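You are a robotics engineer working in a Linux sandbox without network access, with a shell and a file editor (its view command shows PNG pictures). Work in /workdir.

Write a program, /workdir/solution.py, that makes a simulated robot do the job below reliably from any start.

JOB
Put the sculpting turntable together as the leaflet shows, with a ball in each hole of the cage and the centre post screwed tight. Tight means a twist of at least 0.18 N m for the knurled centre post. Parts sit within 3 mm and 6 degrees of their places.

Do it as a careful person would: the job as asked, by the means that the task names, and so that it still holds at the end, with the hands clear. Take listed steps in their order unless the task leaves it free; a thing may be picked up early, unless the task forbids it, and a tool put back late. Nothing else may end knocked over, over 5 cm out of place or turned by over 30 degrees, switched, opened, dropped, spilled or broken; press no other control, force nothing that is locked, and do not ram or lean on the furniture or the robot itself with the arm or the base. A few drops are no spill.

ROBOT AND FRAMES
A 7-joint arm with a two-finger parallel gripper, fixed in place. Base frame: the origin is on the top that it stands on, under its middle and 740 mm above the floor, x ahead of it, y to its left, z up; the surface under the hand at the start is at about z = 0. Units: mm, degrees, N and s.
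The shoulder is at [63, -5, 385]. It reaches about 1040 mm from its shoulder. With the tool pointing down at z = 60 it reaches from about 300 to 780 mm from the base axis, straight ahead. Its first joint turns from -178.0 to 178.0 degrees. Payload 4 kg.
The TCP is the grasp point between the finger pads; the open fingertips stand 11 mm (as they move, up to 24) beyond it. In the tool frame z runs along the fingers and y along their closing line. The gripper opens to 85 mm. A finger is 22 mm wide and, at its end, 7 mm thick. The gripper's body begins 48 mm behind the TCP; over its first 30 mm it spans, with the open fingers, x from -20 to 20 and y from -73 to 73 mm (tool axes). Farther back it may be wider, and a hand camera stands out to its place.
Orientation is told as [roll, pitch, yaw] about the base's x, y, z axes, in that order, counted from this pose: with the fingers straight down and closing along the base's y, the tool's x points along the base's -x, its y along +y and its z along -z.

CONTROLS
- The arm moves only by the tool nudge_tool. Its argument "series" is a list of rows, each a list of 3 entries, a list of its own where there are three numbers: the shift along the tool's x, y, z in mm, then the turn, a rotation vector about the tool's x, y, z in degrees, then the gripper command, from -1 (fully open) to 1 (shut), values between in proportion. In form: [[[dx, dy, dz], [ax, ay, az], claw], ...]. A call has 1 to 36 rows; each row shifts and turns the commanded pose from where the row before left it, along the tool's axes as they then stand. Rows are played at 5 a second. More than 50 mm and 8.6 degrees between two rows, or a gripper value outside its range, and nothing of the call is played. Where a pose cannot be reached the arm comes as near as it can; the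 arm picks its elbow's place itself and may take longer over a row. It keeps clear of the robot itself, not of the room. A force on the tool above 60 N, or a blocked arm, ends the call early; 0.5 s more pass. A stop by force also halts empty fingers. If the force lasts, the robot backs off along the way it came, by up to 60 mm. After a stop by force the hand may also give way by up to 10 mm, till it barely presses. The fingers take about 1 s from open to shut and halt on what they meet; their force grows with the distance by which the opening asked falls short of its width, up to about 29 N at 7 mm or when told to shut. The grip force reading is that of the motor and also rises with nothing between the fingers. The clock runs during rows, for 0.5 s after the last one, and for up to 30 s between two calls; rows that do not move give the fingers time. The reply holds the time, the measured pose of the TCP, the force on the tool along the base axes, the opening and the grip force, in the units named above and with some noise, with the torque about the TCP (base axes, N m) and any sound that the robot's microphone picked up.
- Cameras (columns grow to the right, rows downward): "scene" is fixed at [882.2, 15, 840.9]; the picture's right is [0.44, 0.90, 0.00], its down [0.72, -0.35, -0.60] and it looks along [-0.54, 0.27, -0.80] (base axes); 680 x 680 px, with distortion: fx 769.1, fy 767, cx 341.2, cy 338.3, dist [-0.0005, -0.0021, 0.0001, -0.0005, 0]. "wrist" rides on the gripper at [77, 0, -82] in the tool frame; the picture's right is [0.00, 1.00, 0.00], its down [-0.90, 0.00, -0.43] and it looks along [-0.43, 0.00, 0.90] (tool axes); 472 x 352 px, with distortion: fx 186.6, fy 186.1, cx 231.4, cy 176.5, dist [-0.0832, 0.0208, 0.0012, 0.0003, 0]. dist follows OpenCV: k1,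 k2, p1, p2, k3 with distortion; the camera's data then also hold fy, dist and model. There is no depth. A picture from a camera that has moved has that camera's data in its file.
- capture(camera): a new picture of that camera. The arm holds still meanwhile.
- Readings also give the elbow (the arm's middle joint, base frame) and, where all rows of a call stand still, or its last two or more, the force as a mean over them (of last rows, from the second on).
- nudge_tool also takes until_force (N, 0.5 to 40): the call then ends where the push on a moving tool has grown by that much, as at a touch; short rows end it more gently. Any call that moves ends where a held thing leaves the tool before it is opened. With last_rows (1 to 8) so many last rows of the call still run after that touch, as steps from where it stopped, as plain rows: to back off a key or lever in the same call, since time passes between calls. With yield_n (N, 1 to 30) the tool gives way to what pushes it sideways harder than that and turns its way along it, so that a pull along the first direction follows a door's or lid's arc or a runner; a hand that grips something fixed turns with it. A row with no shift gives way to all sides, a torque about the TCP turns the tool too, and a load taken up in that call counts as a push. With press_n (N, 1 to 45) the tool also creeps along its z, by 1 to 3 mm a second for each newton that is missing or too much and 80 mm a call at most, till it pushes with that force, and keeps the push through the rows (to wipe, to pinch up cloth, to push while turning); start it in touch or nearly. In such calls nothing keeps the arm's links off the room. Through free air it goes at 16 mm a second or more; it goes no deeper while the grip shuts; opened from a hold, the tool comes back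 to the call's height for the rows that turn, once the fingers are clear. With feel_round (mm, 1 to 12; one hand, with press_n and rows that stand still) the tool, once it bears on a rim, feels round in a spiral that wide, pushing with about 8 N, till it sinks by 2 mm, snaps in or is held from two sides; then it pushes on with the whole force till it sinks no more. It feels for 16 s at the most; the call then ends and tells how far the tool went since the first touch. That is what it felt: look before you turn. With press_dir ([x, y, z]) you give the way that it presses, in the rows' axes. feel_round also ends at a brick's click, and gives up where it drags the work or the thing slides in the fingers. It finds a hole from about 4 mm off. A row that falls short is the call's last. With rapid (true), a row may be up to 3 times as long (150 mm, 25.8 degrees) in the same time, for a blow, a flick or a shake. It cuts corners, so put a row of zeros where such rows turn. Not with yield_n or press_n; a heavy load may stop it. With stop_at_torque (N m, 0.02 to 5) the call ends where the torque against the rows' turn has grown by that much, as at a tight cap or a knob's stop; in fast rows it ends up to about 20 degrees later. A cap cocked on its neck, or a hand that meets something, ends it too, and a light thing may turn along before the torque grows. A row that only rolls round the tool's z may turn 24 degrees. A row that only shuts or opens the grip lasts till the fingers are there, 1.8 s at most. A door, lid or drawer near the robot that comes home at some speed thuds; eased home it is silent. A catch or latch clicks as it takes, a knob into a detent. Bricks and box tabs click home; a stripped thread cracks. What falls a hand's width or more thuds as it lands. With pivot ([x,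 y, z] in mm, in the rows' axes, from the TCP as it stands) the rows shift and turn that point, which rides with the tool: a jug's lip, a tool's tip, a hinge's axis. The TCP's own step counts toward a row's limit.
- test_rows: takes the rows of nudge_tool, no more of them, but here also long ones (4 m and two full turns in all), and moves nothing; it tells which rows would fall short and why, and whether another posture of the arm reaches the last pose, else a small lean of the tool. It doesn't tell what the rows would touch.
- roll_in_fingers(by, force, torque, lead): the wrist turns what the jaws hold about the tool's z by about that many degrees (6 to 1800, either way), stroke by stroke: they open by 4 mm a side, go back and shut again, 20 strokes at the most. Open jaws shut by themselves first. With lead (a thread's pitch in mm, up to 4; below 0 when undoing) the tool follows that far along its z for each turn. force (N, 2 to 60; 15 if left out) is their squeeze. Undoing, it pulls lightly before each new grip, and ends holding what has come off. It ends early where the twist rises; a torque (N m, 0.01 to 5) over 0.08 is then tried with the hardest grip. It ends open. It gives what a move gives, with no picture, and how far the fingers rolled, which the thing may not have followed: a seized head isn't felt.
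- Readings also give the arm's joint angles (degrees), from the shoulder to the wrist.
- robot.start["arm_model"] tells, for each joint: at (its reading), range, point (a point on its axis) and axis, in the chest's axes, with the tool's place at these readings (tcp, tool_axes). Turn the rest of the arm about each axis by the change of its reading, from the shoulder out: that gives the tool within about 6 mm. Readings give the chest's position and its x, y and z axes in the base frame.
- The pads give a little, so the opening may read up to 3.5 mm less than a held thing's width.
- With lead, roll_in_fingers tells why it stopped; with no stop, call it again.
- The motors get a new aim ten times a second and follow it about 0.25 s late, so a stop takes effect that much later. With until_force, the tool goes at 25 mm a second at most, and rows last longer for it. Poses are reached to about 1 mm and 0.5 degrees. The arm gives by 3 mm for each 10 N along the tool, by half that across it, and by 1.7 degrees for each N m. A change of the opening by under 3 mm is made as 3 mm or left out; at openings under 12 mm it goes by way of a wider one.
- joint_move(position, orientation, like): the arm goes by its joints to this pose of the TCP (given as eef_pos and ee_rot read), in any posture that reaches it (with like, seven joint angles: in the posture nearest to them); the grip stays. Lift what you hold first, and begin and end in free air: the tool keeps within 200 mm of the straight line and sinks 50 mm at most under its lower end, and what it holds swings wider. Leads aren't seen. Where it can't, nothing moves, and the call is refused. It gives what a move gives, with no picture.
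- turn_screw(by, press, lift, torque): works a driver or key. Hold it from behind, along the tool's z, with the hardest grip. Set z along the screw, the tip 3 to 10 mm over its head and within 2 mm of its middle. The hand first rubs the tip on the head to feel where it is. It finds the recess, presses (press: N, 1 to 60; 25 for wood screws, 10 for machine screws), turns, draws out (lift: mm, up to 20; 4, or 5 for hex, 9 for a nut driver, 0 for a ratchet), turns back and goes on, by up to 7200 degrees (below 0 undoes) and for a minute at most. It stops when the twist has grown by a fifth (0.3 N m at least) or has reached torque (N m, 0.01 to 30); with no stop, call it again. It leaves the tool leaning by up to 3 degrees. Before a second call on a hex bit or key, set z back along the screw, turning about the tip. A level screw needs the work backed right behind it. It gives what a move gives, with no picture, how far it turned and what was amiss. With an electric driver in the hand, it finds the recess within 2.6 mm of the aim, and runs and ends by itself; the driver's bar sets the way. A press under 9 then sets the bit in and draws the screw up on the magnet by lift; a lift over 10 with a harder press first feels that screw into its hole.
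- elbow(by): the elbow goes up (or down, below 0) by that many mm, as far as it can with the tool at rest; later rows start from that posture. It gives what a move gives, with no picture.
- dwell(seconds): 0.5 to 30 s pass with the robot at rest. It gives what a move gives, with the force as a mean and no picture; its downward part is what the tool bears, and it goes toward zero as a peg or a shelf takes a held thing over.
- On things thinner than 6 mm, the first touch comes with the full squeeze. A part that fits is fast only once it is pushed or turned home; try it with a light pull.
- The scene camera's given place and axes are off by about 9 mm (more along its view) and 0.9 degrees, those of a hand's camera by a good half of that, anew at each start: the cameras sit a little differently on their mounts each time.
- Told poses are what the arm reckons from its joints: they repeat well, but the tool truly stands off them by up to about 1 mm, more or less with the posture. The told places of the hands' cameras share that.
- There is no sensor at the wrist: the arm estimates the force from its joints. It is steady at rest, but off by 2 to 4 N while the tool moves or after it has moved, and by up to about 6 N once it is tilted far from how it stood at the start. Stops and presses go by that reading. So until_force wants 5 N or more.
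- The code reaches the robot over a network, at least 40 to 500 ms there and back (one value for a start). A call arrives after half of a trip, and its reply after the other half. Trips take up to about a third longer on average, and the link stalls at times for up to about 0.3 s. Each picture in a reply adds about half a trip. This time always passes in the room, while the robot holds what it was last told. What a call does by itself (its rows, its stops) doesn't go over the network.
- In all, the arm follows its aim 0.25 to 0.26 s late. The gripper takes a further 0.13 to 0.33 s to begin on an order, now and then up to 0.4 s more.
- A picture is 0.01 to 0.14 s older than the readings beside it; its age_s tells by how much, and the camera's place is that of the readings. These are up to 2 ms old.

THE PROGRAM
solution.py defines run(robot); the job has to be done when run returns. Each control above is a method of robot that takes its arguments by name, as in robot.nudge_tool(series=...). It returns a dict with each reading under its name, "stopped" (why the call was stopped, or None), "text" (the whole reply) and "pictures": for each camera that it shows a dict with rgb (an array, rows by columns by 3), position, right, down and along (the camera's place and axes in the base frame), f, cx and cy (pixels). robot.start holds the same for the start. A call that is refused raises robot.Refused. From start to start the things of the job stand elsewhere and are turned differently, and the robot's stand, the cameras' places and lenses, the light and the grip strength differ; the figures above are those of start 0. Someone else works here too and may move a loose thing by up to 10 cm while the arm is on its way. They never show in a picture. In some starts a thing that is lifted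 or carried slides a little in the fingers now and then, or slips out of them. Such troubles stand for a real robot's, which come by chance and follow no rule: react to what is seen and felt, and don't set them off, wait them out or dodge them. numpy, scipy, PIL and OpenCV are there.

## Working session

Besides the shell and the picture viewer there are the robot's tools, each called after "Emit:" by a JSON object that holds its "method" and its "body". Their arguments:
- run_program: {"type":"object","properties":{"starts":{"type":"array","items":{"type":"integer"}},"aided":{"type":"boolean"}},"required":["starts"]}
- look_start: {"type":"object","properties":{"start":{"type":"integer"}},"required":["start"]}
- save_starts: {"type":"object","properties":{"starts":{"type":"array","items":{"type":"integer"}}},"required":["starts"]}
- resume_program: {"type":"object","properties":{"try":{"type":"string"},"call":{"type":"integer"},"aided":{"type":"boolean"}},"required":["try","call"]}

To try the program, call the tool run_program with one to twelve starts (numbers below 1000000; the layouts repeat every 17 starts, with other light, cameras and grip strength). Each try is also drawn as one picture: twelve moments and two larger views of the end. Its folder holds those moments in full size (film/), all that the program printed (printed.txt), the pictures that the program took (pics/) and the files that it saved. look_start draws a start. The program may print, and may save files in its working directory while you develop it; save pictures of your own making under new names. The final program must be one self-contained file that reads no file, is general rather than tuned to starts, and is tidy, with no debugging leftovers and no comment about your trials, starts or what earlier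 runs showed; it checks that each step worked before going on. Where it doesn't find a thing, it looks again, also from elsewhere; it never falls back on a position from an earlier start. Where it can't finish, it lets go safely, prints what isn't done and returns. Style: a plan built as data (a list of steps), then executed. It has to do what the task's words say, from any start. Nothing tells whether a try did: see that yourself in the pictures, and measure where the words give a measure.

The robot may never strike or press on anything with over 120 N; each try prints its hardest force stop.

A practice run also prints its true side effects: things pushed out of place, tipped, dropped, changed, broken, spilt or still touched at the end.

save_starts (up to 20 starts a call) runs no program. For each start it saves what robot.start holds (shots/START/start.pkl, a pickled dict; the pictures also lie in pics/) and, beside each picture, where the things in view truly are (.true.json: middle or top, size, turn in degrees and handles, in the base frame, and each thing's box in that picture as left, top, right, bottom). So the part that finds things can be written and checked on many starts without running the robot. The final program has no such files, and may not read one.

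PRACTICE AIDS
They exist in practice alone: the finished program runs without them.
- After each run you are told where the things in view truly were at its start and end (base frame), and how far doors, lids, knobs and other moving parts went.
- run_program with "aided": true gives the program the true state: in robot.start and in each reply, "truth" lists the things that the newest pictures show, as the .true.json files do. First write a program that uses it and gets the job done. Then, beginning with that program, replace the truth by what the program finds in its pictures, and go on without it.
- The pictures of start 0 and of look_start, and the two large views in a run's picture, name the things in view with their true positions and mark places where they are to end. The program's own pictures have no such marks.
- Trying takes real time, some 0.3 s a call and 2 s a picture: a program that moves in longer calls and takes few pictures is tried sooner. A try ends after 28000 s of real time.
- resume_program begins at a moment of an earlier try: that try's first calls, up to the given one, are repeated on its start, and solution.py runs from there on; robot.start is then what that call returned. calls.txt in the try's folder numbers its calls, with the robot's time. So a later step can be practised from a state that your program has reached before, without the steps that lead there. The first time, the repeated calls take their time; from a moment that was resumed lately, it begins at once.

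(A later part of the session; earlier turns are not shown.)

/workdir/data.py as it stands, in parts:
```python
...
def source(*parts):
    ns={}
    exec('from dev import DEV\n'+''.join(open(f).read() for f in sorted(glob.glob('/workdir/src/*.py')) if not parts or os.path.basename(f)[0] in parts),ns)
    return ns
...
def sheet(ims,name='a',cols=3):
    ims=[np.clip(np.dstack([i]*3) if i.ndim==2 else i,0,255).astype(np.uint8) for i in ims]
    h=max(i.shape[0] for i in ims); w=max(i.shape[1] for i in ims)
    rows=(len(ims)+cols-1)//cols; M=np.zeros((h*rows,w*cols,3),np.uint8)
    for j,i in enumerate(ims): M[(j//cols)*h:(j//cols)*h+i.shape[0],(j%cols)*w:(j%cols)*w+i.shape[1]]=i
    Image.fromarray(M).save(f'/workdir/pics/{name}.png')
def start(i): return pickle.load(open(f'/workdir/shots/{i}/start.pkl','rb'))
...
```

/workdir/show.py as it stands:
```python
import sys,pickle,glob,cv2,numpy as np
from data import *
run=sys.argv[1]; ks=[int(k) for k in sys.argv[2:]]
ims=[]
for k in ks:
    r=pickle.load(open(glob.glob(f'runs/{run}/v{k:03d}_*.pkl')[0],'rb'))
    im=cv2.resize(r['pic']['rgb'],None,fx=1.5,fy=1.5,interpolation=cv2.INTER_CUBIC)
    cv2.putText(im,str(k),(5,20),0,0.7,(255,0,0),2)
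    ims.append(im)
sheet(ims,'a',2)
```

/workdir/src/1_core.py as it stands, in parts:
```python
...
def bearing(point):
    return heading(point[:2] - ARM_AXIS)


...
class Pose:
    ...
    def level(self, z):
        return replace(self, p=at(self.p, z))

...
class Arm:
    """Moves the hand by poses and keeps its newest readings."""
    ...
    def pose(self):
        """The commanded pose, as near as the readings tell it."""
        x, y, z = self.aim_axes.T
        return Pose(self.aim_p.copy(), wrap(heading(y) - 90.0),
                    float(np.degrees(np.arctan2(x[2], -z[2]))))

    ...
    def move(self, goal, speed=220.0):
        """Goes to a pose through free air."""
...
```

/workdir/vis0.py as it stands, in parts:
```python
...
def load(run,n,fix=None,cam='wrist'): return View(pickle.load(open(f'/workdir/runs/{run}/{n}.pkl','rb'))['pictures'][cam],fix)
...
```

```bash
cd /workdir; echo ---2; sed -n '/== bush into the plate stack/,$p' runs/013_start2/moves.txt | cut -c1-170 | head -44; echo ---8;  sed -n '/== centre post stood on its head stand_post/,$p' runs/013_start8/moves.txt | grep -v sighting | cut -c1-150 | sed -n '16,60p'
```

```text
---2
== bush into the plate stack
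  273.7 [401.2, 247.7, 140.1] [0.2, -0.3, -144.0] F [0.9, 0.4, 0.1] Tz -0.13 op 63.9 q [45, 38, 13, 111, -14, 33, 13] 
  275.5 [270.3, 376.9, 139.9] [0.0, 0.0, -119.5] F [1.9, -0.1, 0.4] Tz -0.05 op 63.9 q [66, 38, 7, 109, -8, 33, 8] 
  276.7 [270.4, 377.6, 76.7] [0.0, -0.1, -119.4] F [1.3, -0.2, -0.7] Tz -0.04 op 63.9 q [65, 47, 6, 110, -11, 24, 10] 
view 36 look
lie bush [269.3 378.   12.    0.    0.    0.2] match 0.82 share 0.92 ERR [-0.7  0.   0.3] true tilt 0 yaw 72.0
  277.7 [269.4, 378.0, 76.4] [0.0, 0.0, -118.9] F [1.7, 0.1, -0.9] Tz 0.0 op 63.9 q [65, 47, 6, 110, -11, 24, 10] 
  280.1 [269.0, 377.9, 47.5] [0.0, -0.1, -118.9] F [0.7, -0.4, 0.8] Tz -0.13 op 63.9 q [64, 50, 5, 110, -11, 20, 11] 
  282.0 [269.1, 378.4, 47.5] [0.1, -0.1, -119.0] F [0.0, 0.4, 0.8] Tz -0.09 op 50.8 q [64, 50, 5, 110, -11, 20, 10] 
hold bush [-0.2  0.  35.5] -0.1
  283.9 [269.0, 378.6, 72.3] [0.1, 0.0, -119.0] F [2.2, 1.6, -0.1] Tz -0.08 op 40.7 q [65, 47, 6, 110, -11, 24, 10] stopped in row 6: the held thing left the tool; the co
  285.5 [269.0, 378.6, 72.2] [0.1, 0.0, -119.0] F [2.2, 1.6, 0.0] Tz -0.08 op 0.0 q [65, 47, 6, 110, -11, 24, 10] 
!! the part slipped out of the fingers
  286.8 [269.0, 378.6, 72.2] [0.1, 0.0, -119.0] F [2.2, 1.6, 0.0] Tz -0.08 op 63.2 q [65, 47, 6, 110, -11, 24, 10] 
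  288.4 [269.0, 378.6, 72.2] [0.1, 0.0, -119.0] F [2.1, 1.6, -0.1] Tz -0.08 op 85.1 q [65, 47, 6, 110, -11, 24, 10] 
== bush into the plate sits
  289.4 [269.2, 378.8, 140.6] [0.0, 0.1, -119.0] F [1.4, -0.4, -0.3] Tz -0.11 op 85.1 q [66, 38, 8, 109, -9, 33, 8] 
  291.4 [400.7, 247.0, 139.2] [-0.1, -0.2, -143.7] F [1.1, 1.9, 0.8] Tz -0.08 op 85.1 q [43, 38, 11, 111, -13, 32, 13] 
view 37 look
lie bush [428.4 265.2  51.4   0.    0.   -0.4] match 0.35 share 0.43 ERR [ 157.4 -113.8   39.7] true tilt 0 yaw 76.0
lie bush [427.6 266.2  56.1   0.    0.   -0.4] match 0.35 share 0.45 ERR [ 156.6 -112.8   44.4] true tilt 0 yaw 76.0
== bush into the plate stack
  292.9 [384.9, 235.4, 220.3] [-0.1, -0.1, -144.2] F [1.5, 0.3, 0.7] Tz -0.14 op 85.1 q [47, 27, 16, 111, -10, 43, 10] 
view 38 look
sighting bush [270. 380.  12.] 0.74
lie bush [269.4 379.8  12.    0.    0.    5.8] match 0.75 share 0.95 ERR [-1.6  0.8  0.3] true tilt 0 yaw 76.0
  294.9 [384.9, 235.5, 219.8] [-0.1, -0.2, -144.2] F [1.5, 0.4, 0.5] Tz -0.15 op 64.4 q [47, 27, 16, 111, -10, 44, 10] 
  297.1 [269.4, 379.5, 139.5] [0.1, -0.1, -118.9] F [1.3, 0.1, 0.0] Tz -0.07 op 64.4 q [65, 39, 6, 108, -7, 33, 7] 
  299.1 [269.5, 380.3, 78.7] [0.0, -0.1, -119.0] F [1.1, -0.2, 0.6] Tz -0.11 op 64.4 q [64, 46, 5, 109, -8, 25, 7] 
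view 39 look
lie bush [270.1 379.1  12.    0.    0.    5.8] match 0.80 share 0.86 ERR [-0.9  0.1  0.3] true tilt 0 yaw 76.0
  300.0 [270.6, 379.4, 78.5] [0.0, -0.1, -119.0] F [0.8, -0.2, 0.3] Tz -0.06 op 64.4 q [64, 46, 5, 109, -8, 25, 8] 
  302.6 [270.1, 379.1, 47.5] [0.0, -0.1, -119.0] F [0.6, 1.5, 0.5] Tz -0.11 op 64.4 q [63, 50, 4, 109, -8, 21, 8] 
  304.5 [270.2, 379.0, 47.5] [0.1, -0.1, -119.0] F [0.5, 1.4, 0.8] Tz -0.09 op 49.9 q [64, 50, 4, 109, -8, 21, 8] 
hold bush [ 0.1  0.  35.5] -0.1
  306.3 [269.9, 379.1, 72.5] [0.1, -0.1, -119.0] F [-0.1, 1.8, -2.9] Tz -0.17 op 49.9 q [64, 47, 5, 109, -9, 24, 8] 
  307.6 [270.3, 378.5, 140.3] [0.0, 0.5, -118.9] F [0.3, -0.2, -0.7] Tz -0.09 op 40.0 q [65, 38, 7, 109, -8, 32, 7] stopped in row 3: the held thing left the tool; the co
  309.2 [270.3, 378.5, 140.3] [0.0, 0.4, -118.9] F [0.0, -0.3, -0.5] Tz -0.1 op 0.0 q [65, 38, 7, 109, -8, 33, 7] 
!! the part slipped out of the fingers
  311.2 [270.2, 378.5, 140.2] [0.0, 0.4, -118.9] F [0.0, -0.2, -0.5] Tz -0.1 op 85.1 q [65, 38, 7, 109, -8, 33, 7] 
== bush into the plate sits
  313.1 [401.5, 247.7, 140.3] [-0.4, -0.1, -144.2] F [0.8, 1.0, 0.6] Tz -0.07 op 85.1 q [42, 38, 10, 111, -12, 32, 12] 
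view 40 look
lie bush [427.4 265.2  51.4   0.    0.    0. ] match 0.38 share 0.40 ERR [ 157.4 -113.8   39.7] true tilt 0 yaw 78.0
---8
  375.5 [111.6, 354.2, 80.3] [-0.2, -17.8, -131.2] F [-0.9, -0.1, 1.0] Tz 0.17 op 28.5 q [75, 48, 0, 108, -12, 40, -15] 
  378.8 [103.1, 345.4, 40.1] [0.2, -17.5, -131.3] F [-0.3, 2.6, 1.4] Tz 0.14 op 28.5 q [75, 53, -1, 110, -13, 33, -15] 
  380.4 [103.2, 345.4, 40.0] [0.2, -17.5, -131.3] F [-0.3, 2.5, 1.5] Tz 0.13 op 9.9 q [75, 53, -1, 110, -13, 33, -15] 
hold post [-33.4   0.   20.7] 82.2
  382.5 [103.2, 344.6, 65.5] [0.2, -17.4, -131.3] F [-0.6, 0.6, -1.6] Tz 0.04 op 9.9 q [76, 50, 0, 110, -13, 36, -16] 
  384.0 [103.2, 344.0, 140.5] [-0.1, -17.2, -131.2] F [-1.2, 2.3, -2.5] Tz 0.1 op 9.9 q [77, 40, 2, 110, -12, 46, -17] 
  389.5 [555.6, 191.2, 138.2] [-0.5, 62.9, -159.1] F [0.2, 2.3, 0.6] Tz -0.45 op 9.9 q [36, 66, 19, 139, 2, -86, -19] 
  390.8 [555.6, 190.9, 96.8] [-0.4, 63.0, -159.0] F [-0.2, 1.5, -0.2] Tz -0.33 op 9.9 q [36, 74, 18, 136, 0, -90, -20] 
view 43 look
lie post [562.1 192.4  52.9  21.2  23.    0.3] match 0.21 share 0.51 ERR [ 3.8  0.3 -3.9] true tilt 20 yaw -135.0
in hand post [-2.8  1.1  5. ] 3.8 0.32
lie post [558.7 192.1  57.6  21.2  19.2   0.3] match 0.00 share 0.00 ERR [-1.6 -0.7  1.7] true tilt 20 yaw -135.0
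  392.8 [554.8, 191.8, 82.4] [-0.4, 62.9, -159.5] F [-1.5, 0.8, -0.5] Tz -0.3 op 9.9 q [36, 76, 17, 135, -2, -91, -20] 
  395.9 [555.6, 191.7, 69.6] [-0.4, 63.0, -159.5] F [1.0, 1.0, 0.6] Tz -0.02 op 9.9 q [36, 78, 16, 133, -2, -92, -20] stopped in row 11: the force on 
  397.6 [555.4, 191.8, 69.6] [0.3, 63.1, -158.8] F [1.2, 0.8, 1.6] Tz -0.03 op 9.9 q [36, 78, 16, 133, -3, -92, -19] stopped in row 4: the force on th
  399.2 [555.4, 191.8, 69.5] [0.3, 63.1, -158.8] F [1.3, 0.8, 1.0] Tz -0.02 op 27.7 q [36, 78, 16, 133, -3, -92, -19] 
  401.5 [509.8, 173.7, 94.2] [0.3, 63.1, -158.8] F [1.1, 0.4, -0.2] Tz -0.2 op 27.7 q [36, 79, 16, 143, -3, -103, -20] 
== centre post stood on its head post_stands
  404.4 [510.1, 174.0, 120.7] [-0.5, 63.0, -159.3] F [0.0, 0.2, 1.3] Tz -0.1 op 27.7 q [7, 76, -16, 145, 2, -101, 19] 
  405.9 [510.2, 173.5, 124.0] [-0.2, 63.0, -159.2] F [0.1, 0.8, -1.0] Tz -0.25 op 27.7 q [-4, 80, -29, 145, 2, -101, 35] 
  407.4 [509.7, 174.5, 127.4] [-0.3, 63.0, -159.3] F [1.3, -1.7, -3.1] Tz 0.01 op 27.7 q [-13, 86, -41, 145, 3, -100, 50] 
  408.8 [510.5, 173.7, 129.6] [-0.1, 63.0, -159.2] F [-0.4, 1.2, -0.2] Tz -0.3 op 27.7 q [-20, 94, -51, 145, 3, -100, 64] 
!! the hand did not get to [510. 174. 140.]: None
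== centre post stood on its head stand_post
  410.0 [510.6, 173.8, 131.2] [-0.2, 63.0, -159.2] F [-0.5, 1.2, -2.4] Tz -0.44 op 27.7 q [-22, 97, -55, 145, 3, -100, 70] 
  411.2 [511.8, 173.9, 133.7] [0.0, 62.9, -159.1] F [-0.9, 1.7, -0.4] Tz -0.55 op 27.7 q [-28, 107, -65, 145, 3, -99, 86] 
  412.3 [511.6, 174.0, 133.6] [-0.1, 63.0, -159.1] F [0.1, 0.0, -0.3] Tz -0.06 op 27.7 q [-29, 110, -67, 145, 3, -99, 90] 
  413.5 [511.3, 174.2, 134.3] [-0.2, 63.0, -159.2] F [-0.8, -0.7, -0.6] Tz -0.07 op 27.7 q [-30, 113, -70, 145, 3, -99, 94] 
!! the hand did not get to [510. 174. 140.]: None
== centre post stood on its head post_stands
== centre post stood on its head stand_post
  414.7 [513.5, 174.6, 139.6] [0.3, 63.0, -158.7] F [-2.5, 2.4, -2.8] Tz -0.54 op 27.7 q [-32, 126, -82, 145, 2, -99, 113] 
  415.9 [513.6, 174.4, 139.2] [0.3, 63.1, -158.7] F [-2.9, 1.9, -1.4] Tz -0.31 op 27.7 q [-32, 126, -82, 145, 3, -99, 113] 
  419.0 [492.1, 167.2, 220.5] [0.2, 0.0, -158.9] F [0.4, 0.6, -0.5] Tz -0.21 op 27.7 q [-16, 83, -107, 97, -99, -106, 118] 
view 44 look
lie post [556.6 191.6  24.    0.    0.    0. ] match 0.69 share 0.72 ERR [-3.4 -0.4  0. ] true tilt 0 yaw -132.0
lie post [625.2 141.8  41.7 179.5 102.6   0. ] match 0.39 share 0.41 ERR [ 31.  -49.8 -25. ] true tilt 0 yaw -132.0
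  423.7 [537.6, 184.5, 139.3] [0.3, -0.2, -158.9] F [-1.6, 0.4, 2.6] Tz 0.01 op 27.7 q [-15, 86, -94, 90, -94, -94, 125] 
view 45 look
lie post [559.6 192.3  24.    0.    0.   -0. ] match 0.56 share 0.75 ERR [-0.4  0.3  0. ] true tilt 0 yaw -132.0
lie post [559.6 192.3  24.    0.    0.    0. ] match 0.54 share 0.76 ERR [-0.4  0.3  0. ] true tilt 0 yaw -132.0
  427.6 [537.6, 184.4, 139.5] [0.2, 0.1, -158.9] F [-1.4, -0.3, 3.2] Tz 0.03 op 45.6 q [-15, 86, -94, 91, -94, -94, 125] 
  428.7 [560.4, 192.2, 139.8] [-0.3, 0.0, -158.9] F [-1.5, 0.3, 0.2] Tz 0.0 op 45.6 q [-13, 86, -93, 85, -94, -93, 129] 
view 46 look
lie post [560.1 192.2  24.    0.    0.   -0. ] match 0.74 share 0.80 ERR [0.1 0.2 0. ] true tilt 0 yaw -132.0
```

```bash
cd /workdir; grep -E "hold |!!|op (4[0-9]|5[0-2])\.. " runs/013_start2/moves.txt | cut -c1-150 | tail -22;  grep -A1 -B1 "^hold" runs/013_start*/moves.txt | grep -E "^runs.*-  " | awk '{print $1,$(NF-9),$(NF-8)}' | uniq | tr '\n' ' ' | sed 's/runs\/013_//g; s/\/moves.txt-//g'; python3 show.py 013_start2 36 39 42 45
```

```text
hold ball [ 0.5  0.  29.4] 0.0
hold ball [-0.7  0.  29. ] 0.3
hold ball [ 0.1  0.  29.2] 0.0
hold plate [-0.3 44.3 31.4] 0.1
  282.0 [269.1, 378.4, 47.5] [0.1, -0.1, -119.0] F [0.0, 0.4, 0.8] Tz -0.09 op 50.8 q [64, 50, 5, 110, -11, 20, 10] 
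hold bush [-0.2  0.  35.5] -0.1
  283.9 [269.0, 378.6, 72.3] [0.1, 0.0, -119.0] F [2.2, 1.6, -0.1] Tz -0.08 op 40.7 q [65, 47, 6, 110, -11, 24, 10] stopped in row 6: the held thing l
!! the part slipped out of the fingers
  304.5 [270.2, 379.0, 47.5] [0.1, -0.1, -119.0] F [0.5, 1.4, 0.8] Tz -0.09 op 49.9 q [64, 50, 4, 109, -8, 21, 8] 
hold bush [ 0.1  0.  35.5] -0.1
  306.3 [269.9, 379.1, 72.5] [0.1, -0.1, -119.0] F [-0.1, 1.8, -2.9] Tz -0.17 op 49.9 q [64, 47, 5, 109, -9, 24, 8] 
  307.6 [270.3, 378.5, 140.3] [0.0, 0.5, -118.9] F [0.3, -0.2, -0.7] Tz -0.09 op 40.0 q [65, 38, 7, 109, -8, 32, 7] stopped in row 3: the held thing l
!! the part slipped out of the fingers
  324.8 [269.5, 379.6, 47.7] [-0.2, 0.2, -118.8] F [0.5, -0.8, -0.6] Tz -0.07 op 48.1 q [63, 50, 3, 110, -7, 20, 7] 
  325.9 [269.5, 379.7, 47.7] [-0.2, 0.2, -118.8] F [0.7, -0.7, -0.8] Tz -0.08 op 48.1 q [63, 50, 3, 110, -7, 20, 7] 
!! the fingers closed on 48.1 mm, not on 51.6 mm
  339.6 [268.6, 379.5, 47.3] [-0.1, 0.1, -119.0] F [0.6, 0.6, -0.4] Tz -0.03 op 48.1 q [63, 50, 3, 110, -7, 20, 6] 
  340.7 [268.6, 379.5, 47.3] [-0.1, 0.1, -119.0] F [0.6, 0.5, -0.4] Tz -0.04 op 48.1 q [63, 50, 3, 110, -7, 20, 6] 
!! the fingers closed on 48.1 mm, not on 51.6 mm
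  355.9 [268.8, 379.7, 47.4] [-0.1, 0.0, -118.5] F [1.4, 0.2, 1.1] Tz -0.02 op 48.1 q [63, 50, 3, 109, -8, 20, 7] 
  357.0 [268.8, 379.7, 47.4] [-0.1, 0.0, -118.5] F [1.4, 0.4, 1.1] Tz -0.02 op 48.1 q [63, 50, 3, 109, -8, 20, 7] 
!! the fingers closed on 48.1 mm, not on 51.6 mm
start1 op 43.5 start1 op 18.9 start1 op 53.2 start1 op 50.8 start1 op 10.0 start1 op 29.6 start2 op 43.7 start2 op 18.9 start2 op 53.1 start2 op 50.8 start2 the tool; start2 op 49.9 start3 op 44.0 start3 op 18.8 start3 op 54.0 start3 op 51.7 start3 op 9.9 start3 op 32.1 start8 op 44.1 start8 op 18.6 start8 op 52.4 start8 op 52.1 start8 op 9.9 start8 op 29.6 
```

View /workdir/pics/a.png

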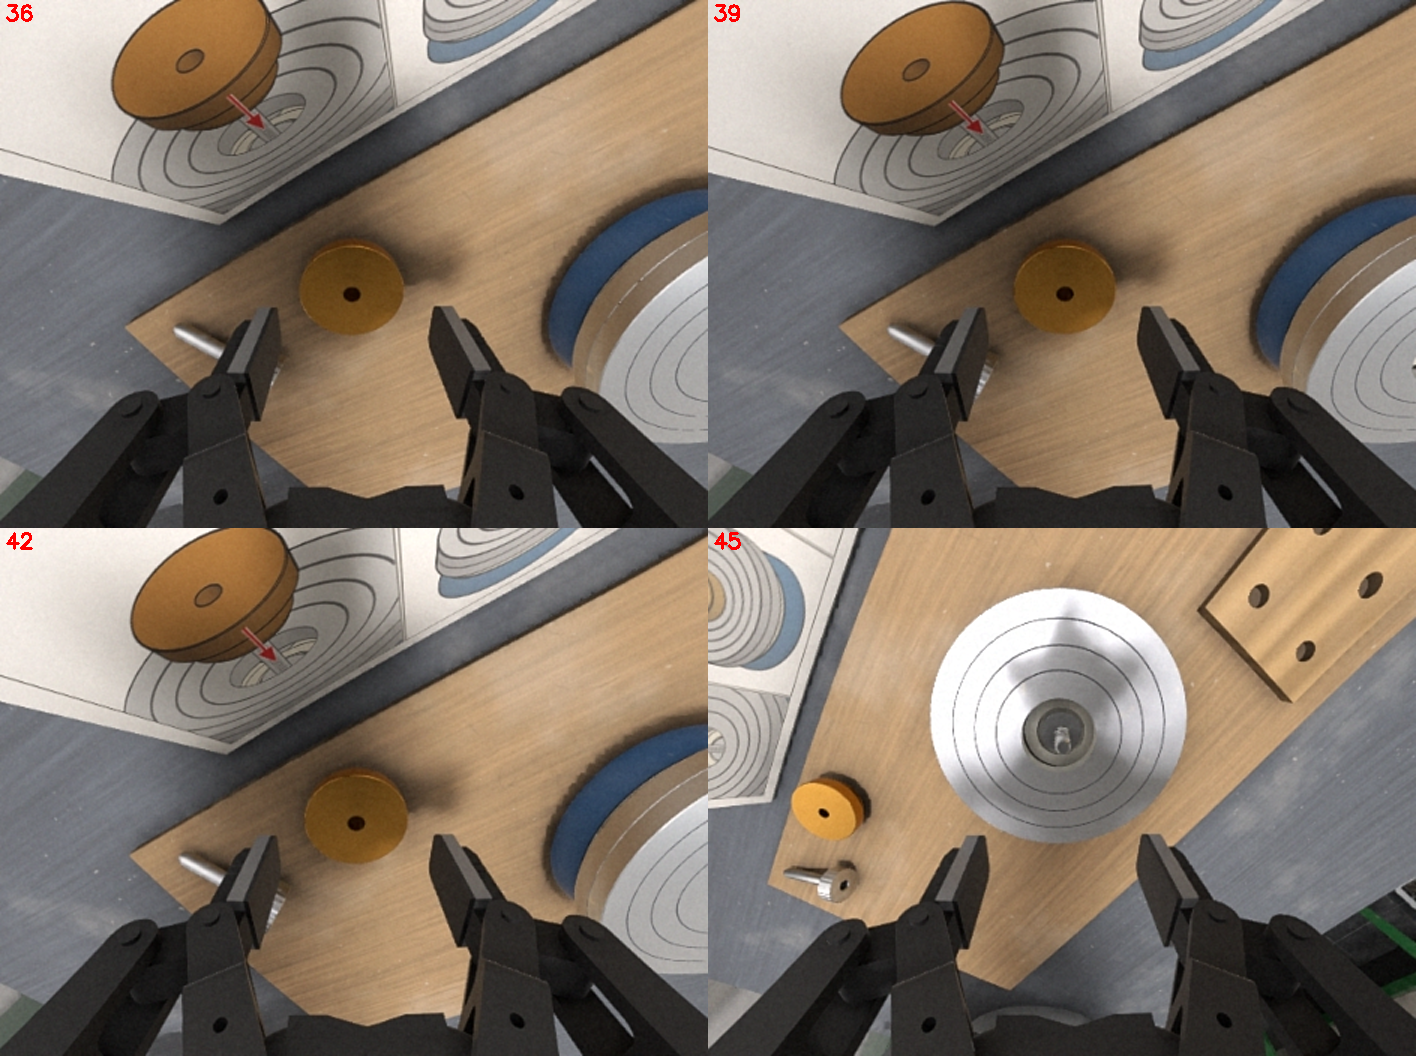

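```bash
cd /workdir; sed -n '/== centre post stood on its head stand_post/,/== centre post onto the stud start_post/p' runs/013_start3/moves.txt | grep -v sighting | sed 's/F \[.*\] Tz [-0-9.]* //' | cut -c1-140; python3 - <<'EOF'
from data import *
s=start(0); 
import pprint; pprint.pprint(s['arm_model'],width=200,compact=True)
EOF
grep -n "" runs/013_start3/calls.txt | sed -n '205,228p' | cut -c1-60 | tr '\n' ' '
```

```text
== centre post stood on its head stand_post
  320.0 [101.1, 303.9, 138.6] [0.3, 0.1, -150.3] op 64.4 q [87, 30, 6, 132, -9, 18, -43] 
  321.1 [101.6, 303.1, 99.5] [0.4, 0.0, -150.8] op 64.4 q [85, 37, 3, 133, -11, 10, -42] 
view 39 look
  322.4 [101.0, 303.0, 139.7] [0.1, 0.1, -150.7] op 64.4 q [87, 30, 6, 132, -10, 18, -43] 
  326.1 [131.1, 298.3, 139.6] [-0.1, 0.0, -50.7] op 64.4 q [62, 32, -19, 132, 30, 20, 23] 
  327.3 [131.5, 297.8, 99.4] [-0.2, 0.0, -50.8] op 64.4 q [68, 38, -11, 133, 34, 12, 19] 
view 40 look
lie post [ 95.8 323.5  15.4 337.4  87.9   0. ] match 0.49 share 0.54 ERR [-0.9 -0.9 -0.3] true tilt 88 yaw 163.0
lie post [107.  319.2  16.8 335.4  94.    0. ] match 0.39 share 0.36 ERR [ 9.7 -6.3 -2.6] true tilt 88 yaw 163.0
  335.0 [131.6, 297.9, 99.6] [-0.1, 0.0, -50.3] op 28.4 q [68, 38, -11, 133, 35, 12, 19] 
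  335.9 [131.1, 298.1, 140.1] [0.0, 0.0, -50.3] op 28.4 q [62, 32, -20, 132, 31, 20, 22] 
  341.1 [126.3, 311.3, 140.1] [-0.1, 0.0, 157.1] op 28.4 q [91, 31, 18, 131, -26, 21, -74] 
  342.4 [126.3, 311.1, 80.8] [0.0, 0.1, 157.2] op 28.4 q [83, 41, 7, 132, -32, 9, -69] 
view 41 look
lie post [ 95.4 324.1  15.4 337.   87.9   0. ] match 0.68 share 0.59 ERR [-1.4 -0.5 -0.3] true tilt 88 yaw 163.0
  345.9 [125.7, 311.7, 38.3] [-0.1, 0.0, 157.2] op 28.4 q [78, 49, 0, 131, -33, 0, -68] 
  347.4 [125.5, 311.3, 38.7] [-0.1, 0.0, 157.2] op 9.9 q [78, 49, 0, 131, -33, 0, -68] 
hold post [-32.7   0.   23.3] 87.9
  349.3 [125.5, 311.7, 64.0] [-0.1, 0.0, 157.3] op 9.9 q [81, 44, 4, 132, -33, 5, -68] 
  350.7 [125.4, 311.0, 140.1] [-0.1, 0.0, 157.3] op 9.9 q [92, 31, 19, 131, -27, 21, -73] 
  356.5 [603.7, 141.1, 139.5] [-0.1, 63.0, -165.7] op 9.9 q [54, 79, 52, 135, 7, -82, -56] 
  357.6 [603.0, 141.3, 100.1] [-0.2, 63.0, -165.8] op 9.9 q [53, 85, 48, 132, 1, -83, -56] 
view 42 look
lie post [617.9 144.9  50.4  14.4  30.6  -0.2] match 0.28 share 0.80 ERR [ 12.2   2.4 -13.5] true tilt 25 yaw -162.0
in hand post [-4.6  0.3 13. ] 5.8 0.47
lie post [608.7 142.8  60.4  14.4  24.9  -0.2] match 0.00 share 0.00 ERR [-0.  -0.6 -1.9] true tilt 25 yaw -162.0
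  359.1 [602.5, 141.0, 85.4] [-0.1, 63.0, -165.7] op 9.9 q [53, 87, 47, 131, -1, -83, -56] 
  362.4 [603.4, 141.5, 69.2] [-0.2, 63.0, -165.8] op 9.9 q [53, 89, 46, 129, -3, -83, -56] stopped in row 13: the force on the tool changed 
  364.1 [603.1, 141.3, 69.0] [0.5, 63.5, -164.5] op 9.9 q [53, 90, 46, 129, -3, -84, -56] stopped in row 5: the force on the tool changed by
  365.5 [603.1, 141.3, 69.0] [0.6, 62.9, -164.5] op 28.0 q [52, 89, 46, 129, -3, -84, -56] 
  367.7 [555.4, 127.9, 94.1] [-0.1, 62.9, -165.4] op 28.0 q [53, 89, 45, 140, -3, -93, -56] 
== centre post stood on its head post_stands
  368.8 [556.0, 128.5, 140.0] [-0.2, 62.9, -165.4] op 28.0 q [53, 82, 51, 144, 4, -93, -56] 
  372.2 [590.2, 136.4, 140.1] [-0.1, 0.1, -165.5] op 28.0 q [45, 62, 60, 85, 123, -67, -140] 
view 43 look
lie post [607.5 141.9  24.    0.    0.    0. ] match 0.76 share 0.77 ERR [ 0.5 -0.1  0. ] true tilt 0 yaw -162.0
== centre post onto the stud start_post
{'at': [31.92, 17.64, -12.24, 95.08, 4.0, 67.69, 134.81],
 'axis': [[0.0, 0.0, 1.0], [-0.5287, 0.8488, 0.0], [-0.2573, -0.1602, -0.953], [-0.6881, 0.7227, 0.0643], [-0.653, -0.6555, 0.3795], [-0.7085, 0.7057, -0.0002], [-0.0003, 0.0, 1.0]],
 'point': [[60.0, 0.0, -128.3], [62.8, -4.6, 0.0], [120.3, 23.7, 200.5], [170.1, 62.1, 401.4], [301.8, 203.3, 322.7], [370.8, 272.8, 282.5], [370.8, 273.0, 115.1]],
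 'range': [[-175.0, 175.0], [-126.0, 126.0], [-175.0, 175.0], [2.0, 145.0], [-175.0, 175.0], [-117.0, 117.0], [-175.0, 175.0]],
 'slides': [False, False, False, False, False, False, False],
 'tcp': [370.8, 273.0, -27.0],
 'tool_axes': [[-1.0, 0.0013, -0.0003], [0.0013, 1.0, 0.0], [0.0003, 0.0, -1.0]]}
205:205 365.5 s nudge_tool 206:206 367.7 s nudge_tool 207:207 368.8 s nudge_tool 208:208 372.2 s nudge_tool 209:209 372.4 s capture 210:210 372.8 s capture 211:211 377.3 s nudge_tool 212:212 378.3 s nudge_tool 213:213 378.5 s capture 214:214 384.0 s nudge_tool 215:215 385.5 s nudge_tool 216:216 387.4 s nudge_tool 217:217 388.8 s nudge_tool 218:218 392.9 s nudge_tool 219:219 393.1 s capture 220:220 394.5 s nudge_tool 221:221 395.4 s nudge_tool 222:222 397.6 s nudge_tool 223:223 399.0 s nudge_tool 224:224 404.4 s nudge_tool 225:225 405.7 s nudge_tool 226:226 407.4 s nudge_tool 227:227 408.8 s nudge_tool 228:228 470.0 s roll_in_fingers 
```

```bash
cd /workdir; python3 - <<'EOF'
import json,glob,collections
seen=collections.defaultdict(list)
for i in range(17):
    for c in ('scene','wrist'):
        for t in json.load(open(f'shots/{i}/pics/000_{c}.true.json'))['things']:
            n=t['name']
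            if not any(n.endswith(k) for k in ('cage','ball','plate','bush','post','foot','board','leaflet')):
                seen[i].append((n,[round(v) for v in t.get('centre',t.get('top',[]))],[round(v) for v in t.get('size',[])]))
    print(i,dict((a,(b,c)) for a,b,c in seen[i]))
EOF
cat > solution.py <<'EOF'
import sys; sys.path.insert(0,'/workdir')
from data import source
S=source('1'); globals().update(S)
def run(robot):
    arm=Arm(robot); arm.asked=arm.opening
    arm.move(arm.pose.level(260))
    print(arm.state['joint angles'],arm.state['clock'])
    like=[bearing(arm.p),30,0,100,0,50,arm.pose.twist]
    try:
        r=robot.joint_move(position=list(arm.state['eef_pos']),orientation=list(arm.state['ee_rot']),like=like)
        print(r['text'])
    except robot.Refused as e: print('refused',e)
EOF
```

```text
0 {}
1 {}
2 {}
3 {}
4 {}
5 {}
6 {}
7 {}
8 {}
9 {}
10 {}
11 {}
12 {}
13 {}
14 {}
15 {}
16 {}
```

Emit:
{"method": "resume_program", "body": {"try": "013_start3", "call": 208}}

```text
start 3: the program ran to its end; ended at 391 s after 2 calls; force stops 0; side effects: none; picture: runs/014_start3/film.png
truly, at the start (base frame, mm): white ball cage middle [245.0, 173.0, 20.0], turned 0.0 degrees; steel ball middle [565.0, 118.0, 31.0], turned 0.0 degrees; steel ball middle [610.0, 118.0, 31.0], turned 0.0 degrees; steel ball middle [655.0, 118.0, 31.0], turned 0.0 degrees; steel ball middle [565.0, 168.0, 31.0], turned 0.0 degrees; steel ball middle [610.0, 168.0, 31.0], turned 0.0 degrees; steel ball middle [655.0, 168.0, 31.0], turned 0.0 degrees; aluminium turntable plate middle [616.0, 284.0, 22.0], turned 163.0 degrees; bronze bush middle [396.0, 341.0, 23.0], turned 104.0 degrees; knurled centre post middle [129.0, 311.0, 17.0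], turned 156.0 degrees
truly, at the end (base frame, mm): aluminium turntable plate middle [430.0, 217.0, 53.0], turned 166.0 degrees; bronze bush middle [430.0, 218.0, 62.0], turned 69.0 degrees; knurled centre post middle [607.0, 142.0, 59.0], turned -162.0 degrees; blue turntable foot middle [430.0, 218.0, 48.0], turned 0.0 degrees; turntable parts board middle [430.0, 218.0, 12.0], turned 0.0 degrees; yellow t-shirt middle [925.0, 216.0, 35.0], its own corners (two of the hem, then the upper outer ends) [[921.0, 136.0, 2.0], [902.0, 212.0, 1.0], [1023.0, 233.0, 1.0], [852.0, 156.0, 3.0]], the middle of its top edge [978.0, 308.0, 2.0], 17% lying open; turntable leaflet middle [430.0, 485.0, 133.0], turned 0.0 degrees
[46.4, 52.6, 66.6, 78.9, 131.9, -78.8, -145.3] 373.7
clock: 390.8
eef_pos: [590.0, 137.3, 260.3]
ee_rot: [-0.3, 0.2, -165.4]
contact_force: [-0.6, -0.4, 0.4]
torque: [0.08, -0.14, 0.31]
opening: 28.0
finger_force: 0.1
joint angles: [25.1, 39.8, 19.5, 78.1, -14.0, 64.4, 10.9]
elbow: [308.0, 109.8, 706.9]
chest position: [-0.1, -0.2, 384.7]
chest axes: [[1.0, 0.0, 0.0], [0.0, 1.0, 0.0], [0.0, 0.0, 1.0]]
```

```bash
cd /workdir; python3 - <<'EOF'
from data import *
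sheet([cv2.resize(start(i)['pictures']['scene']['rgb'],None,fx=.7,fy=.7,interpolation=cv2.INTER_AREA) for i in (0,3,7,9,13,15)],'a',3)
EOF
```

```text
(no output)
```

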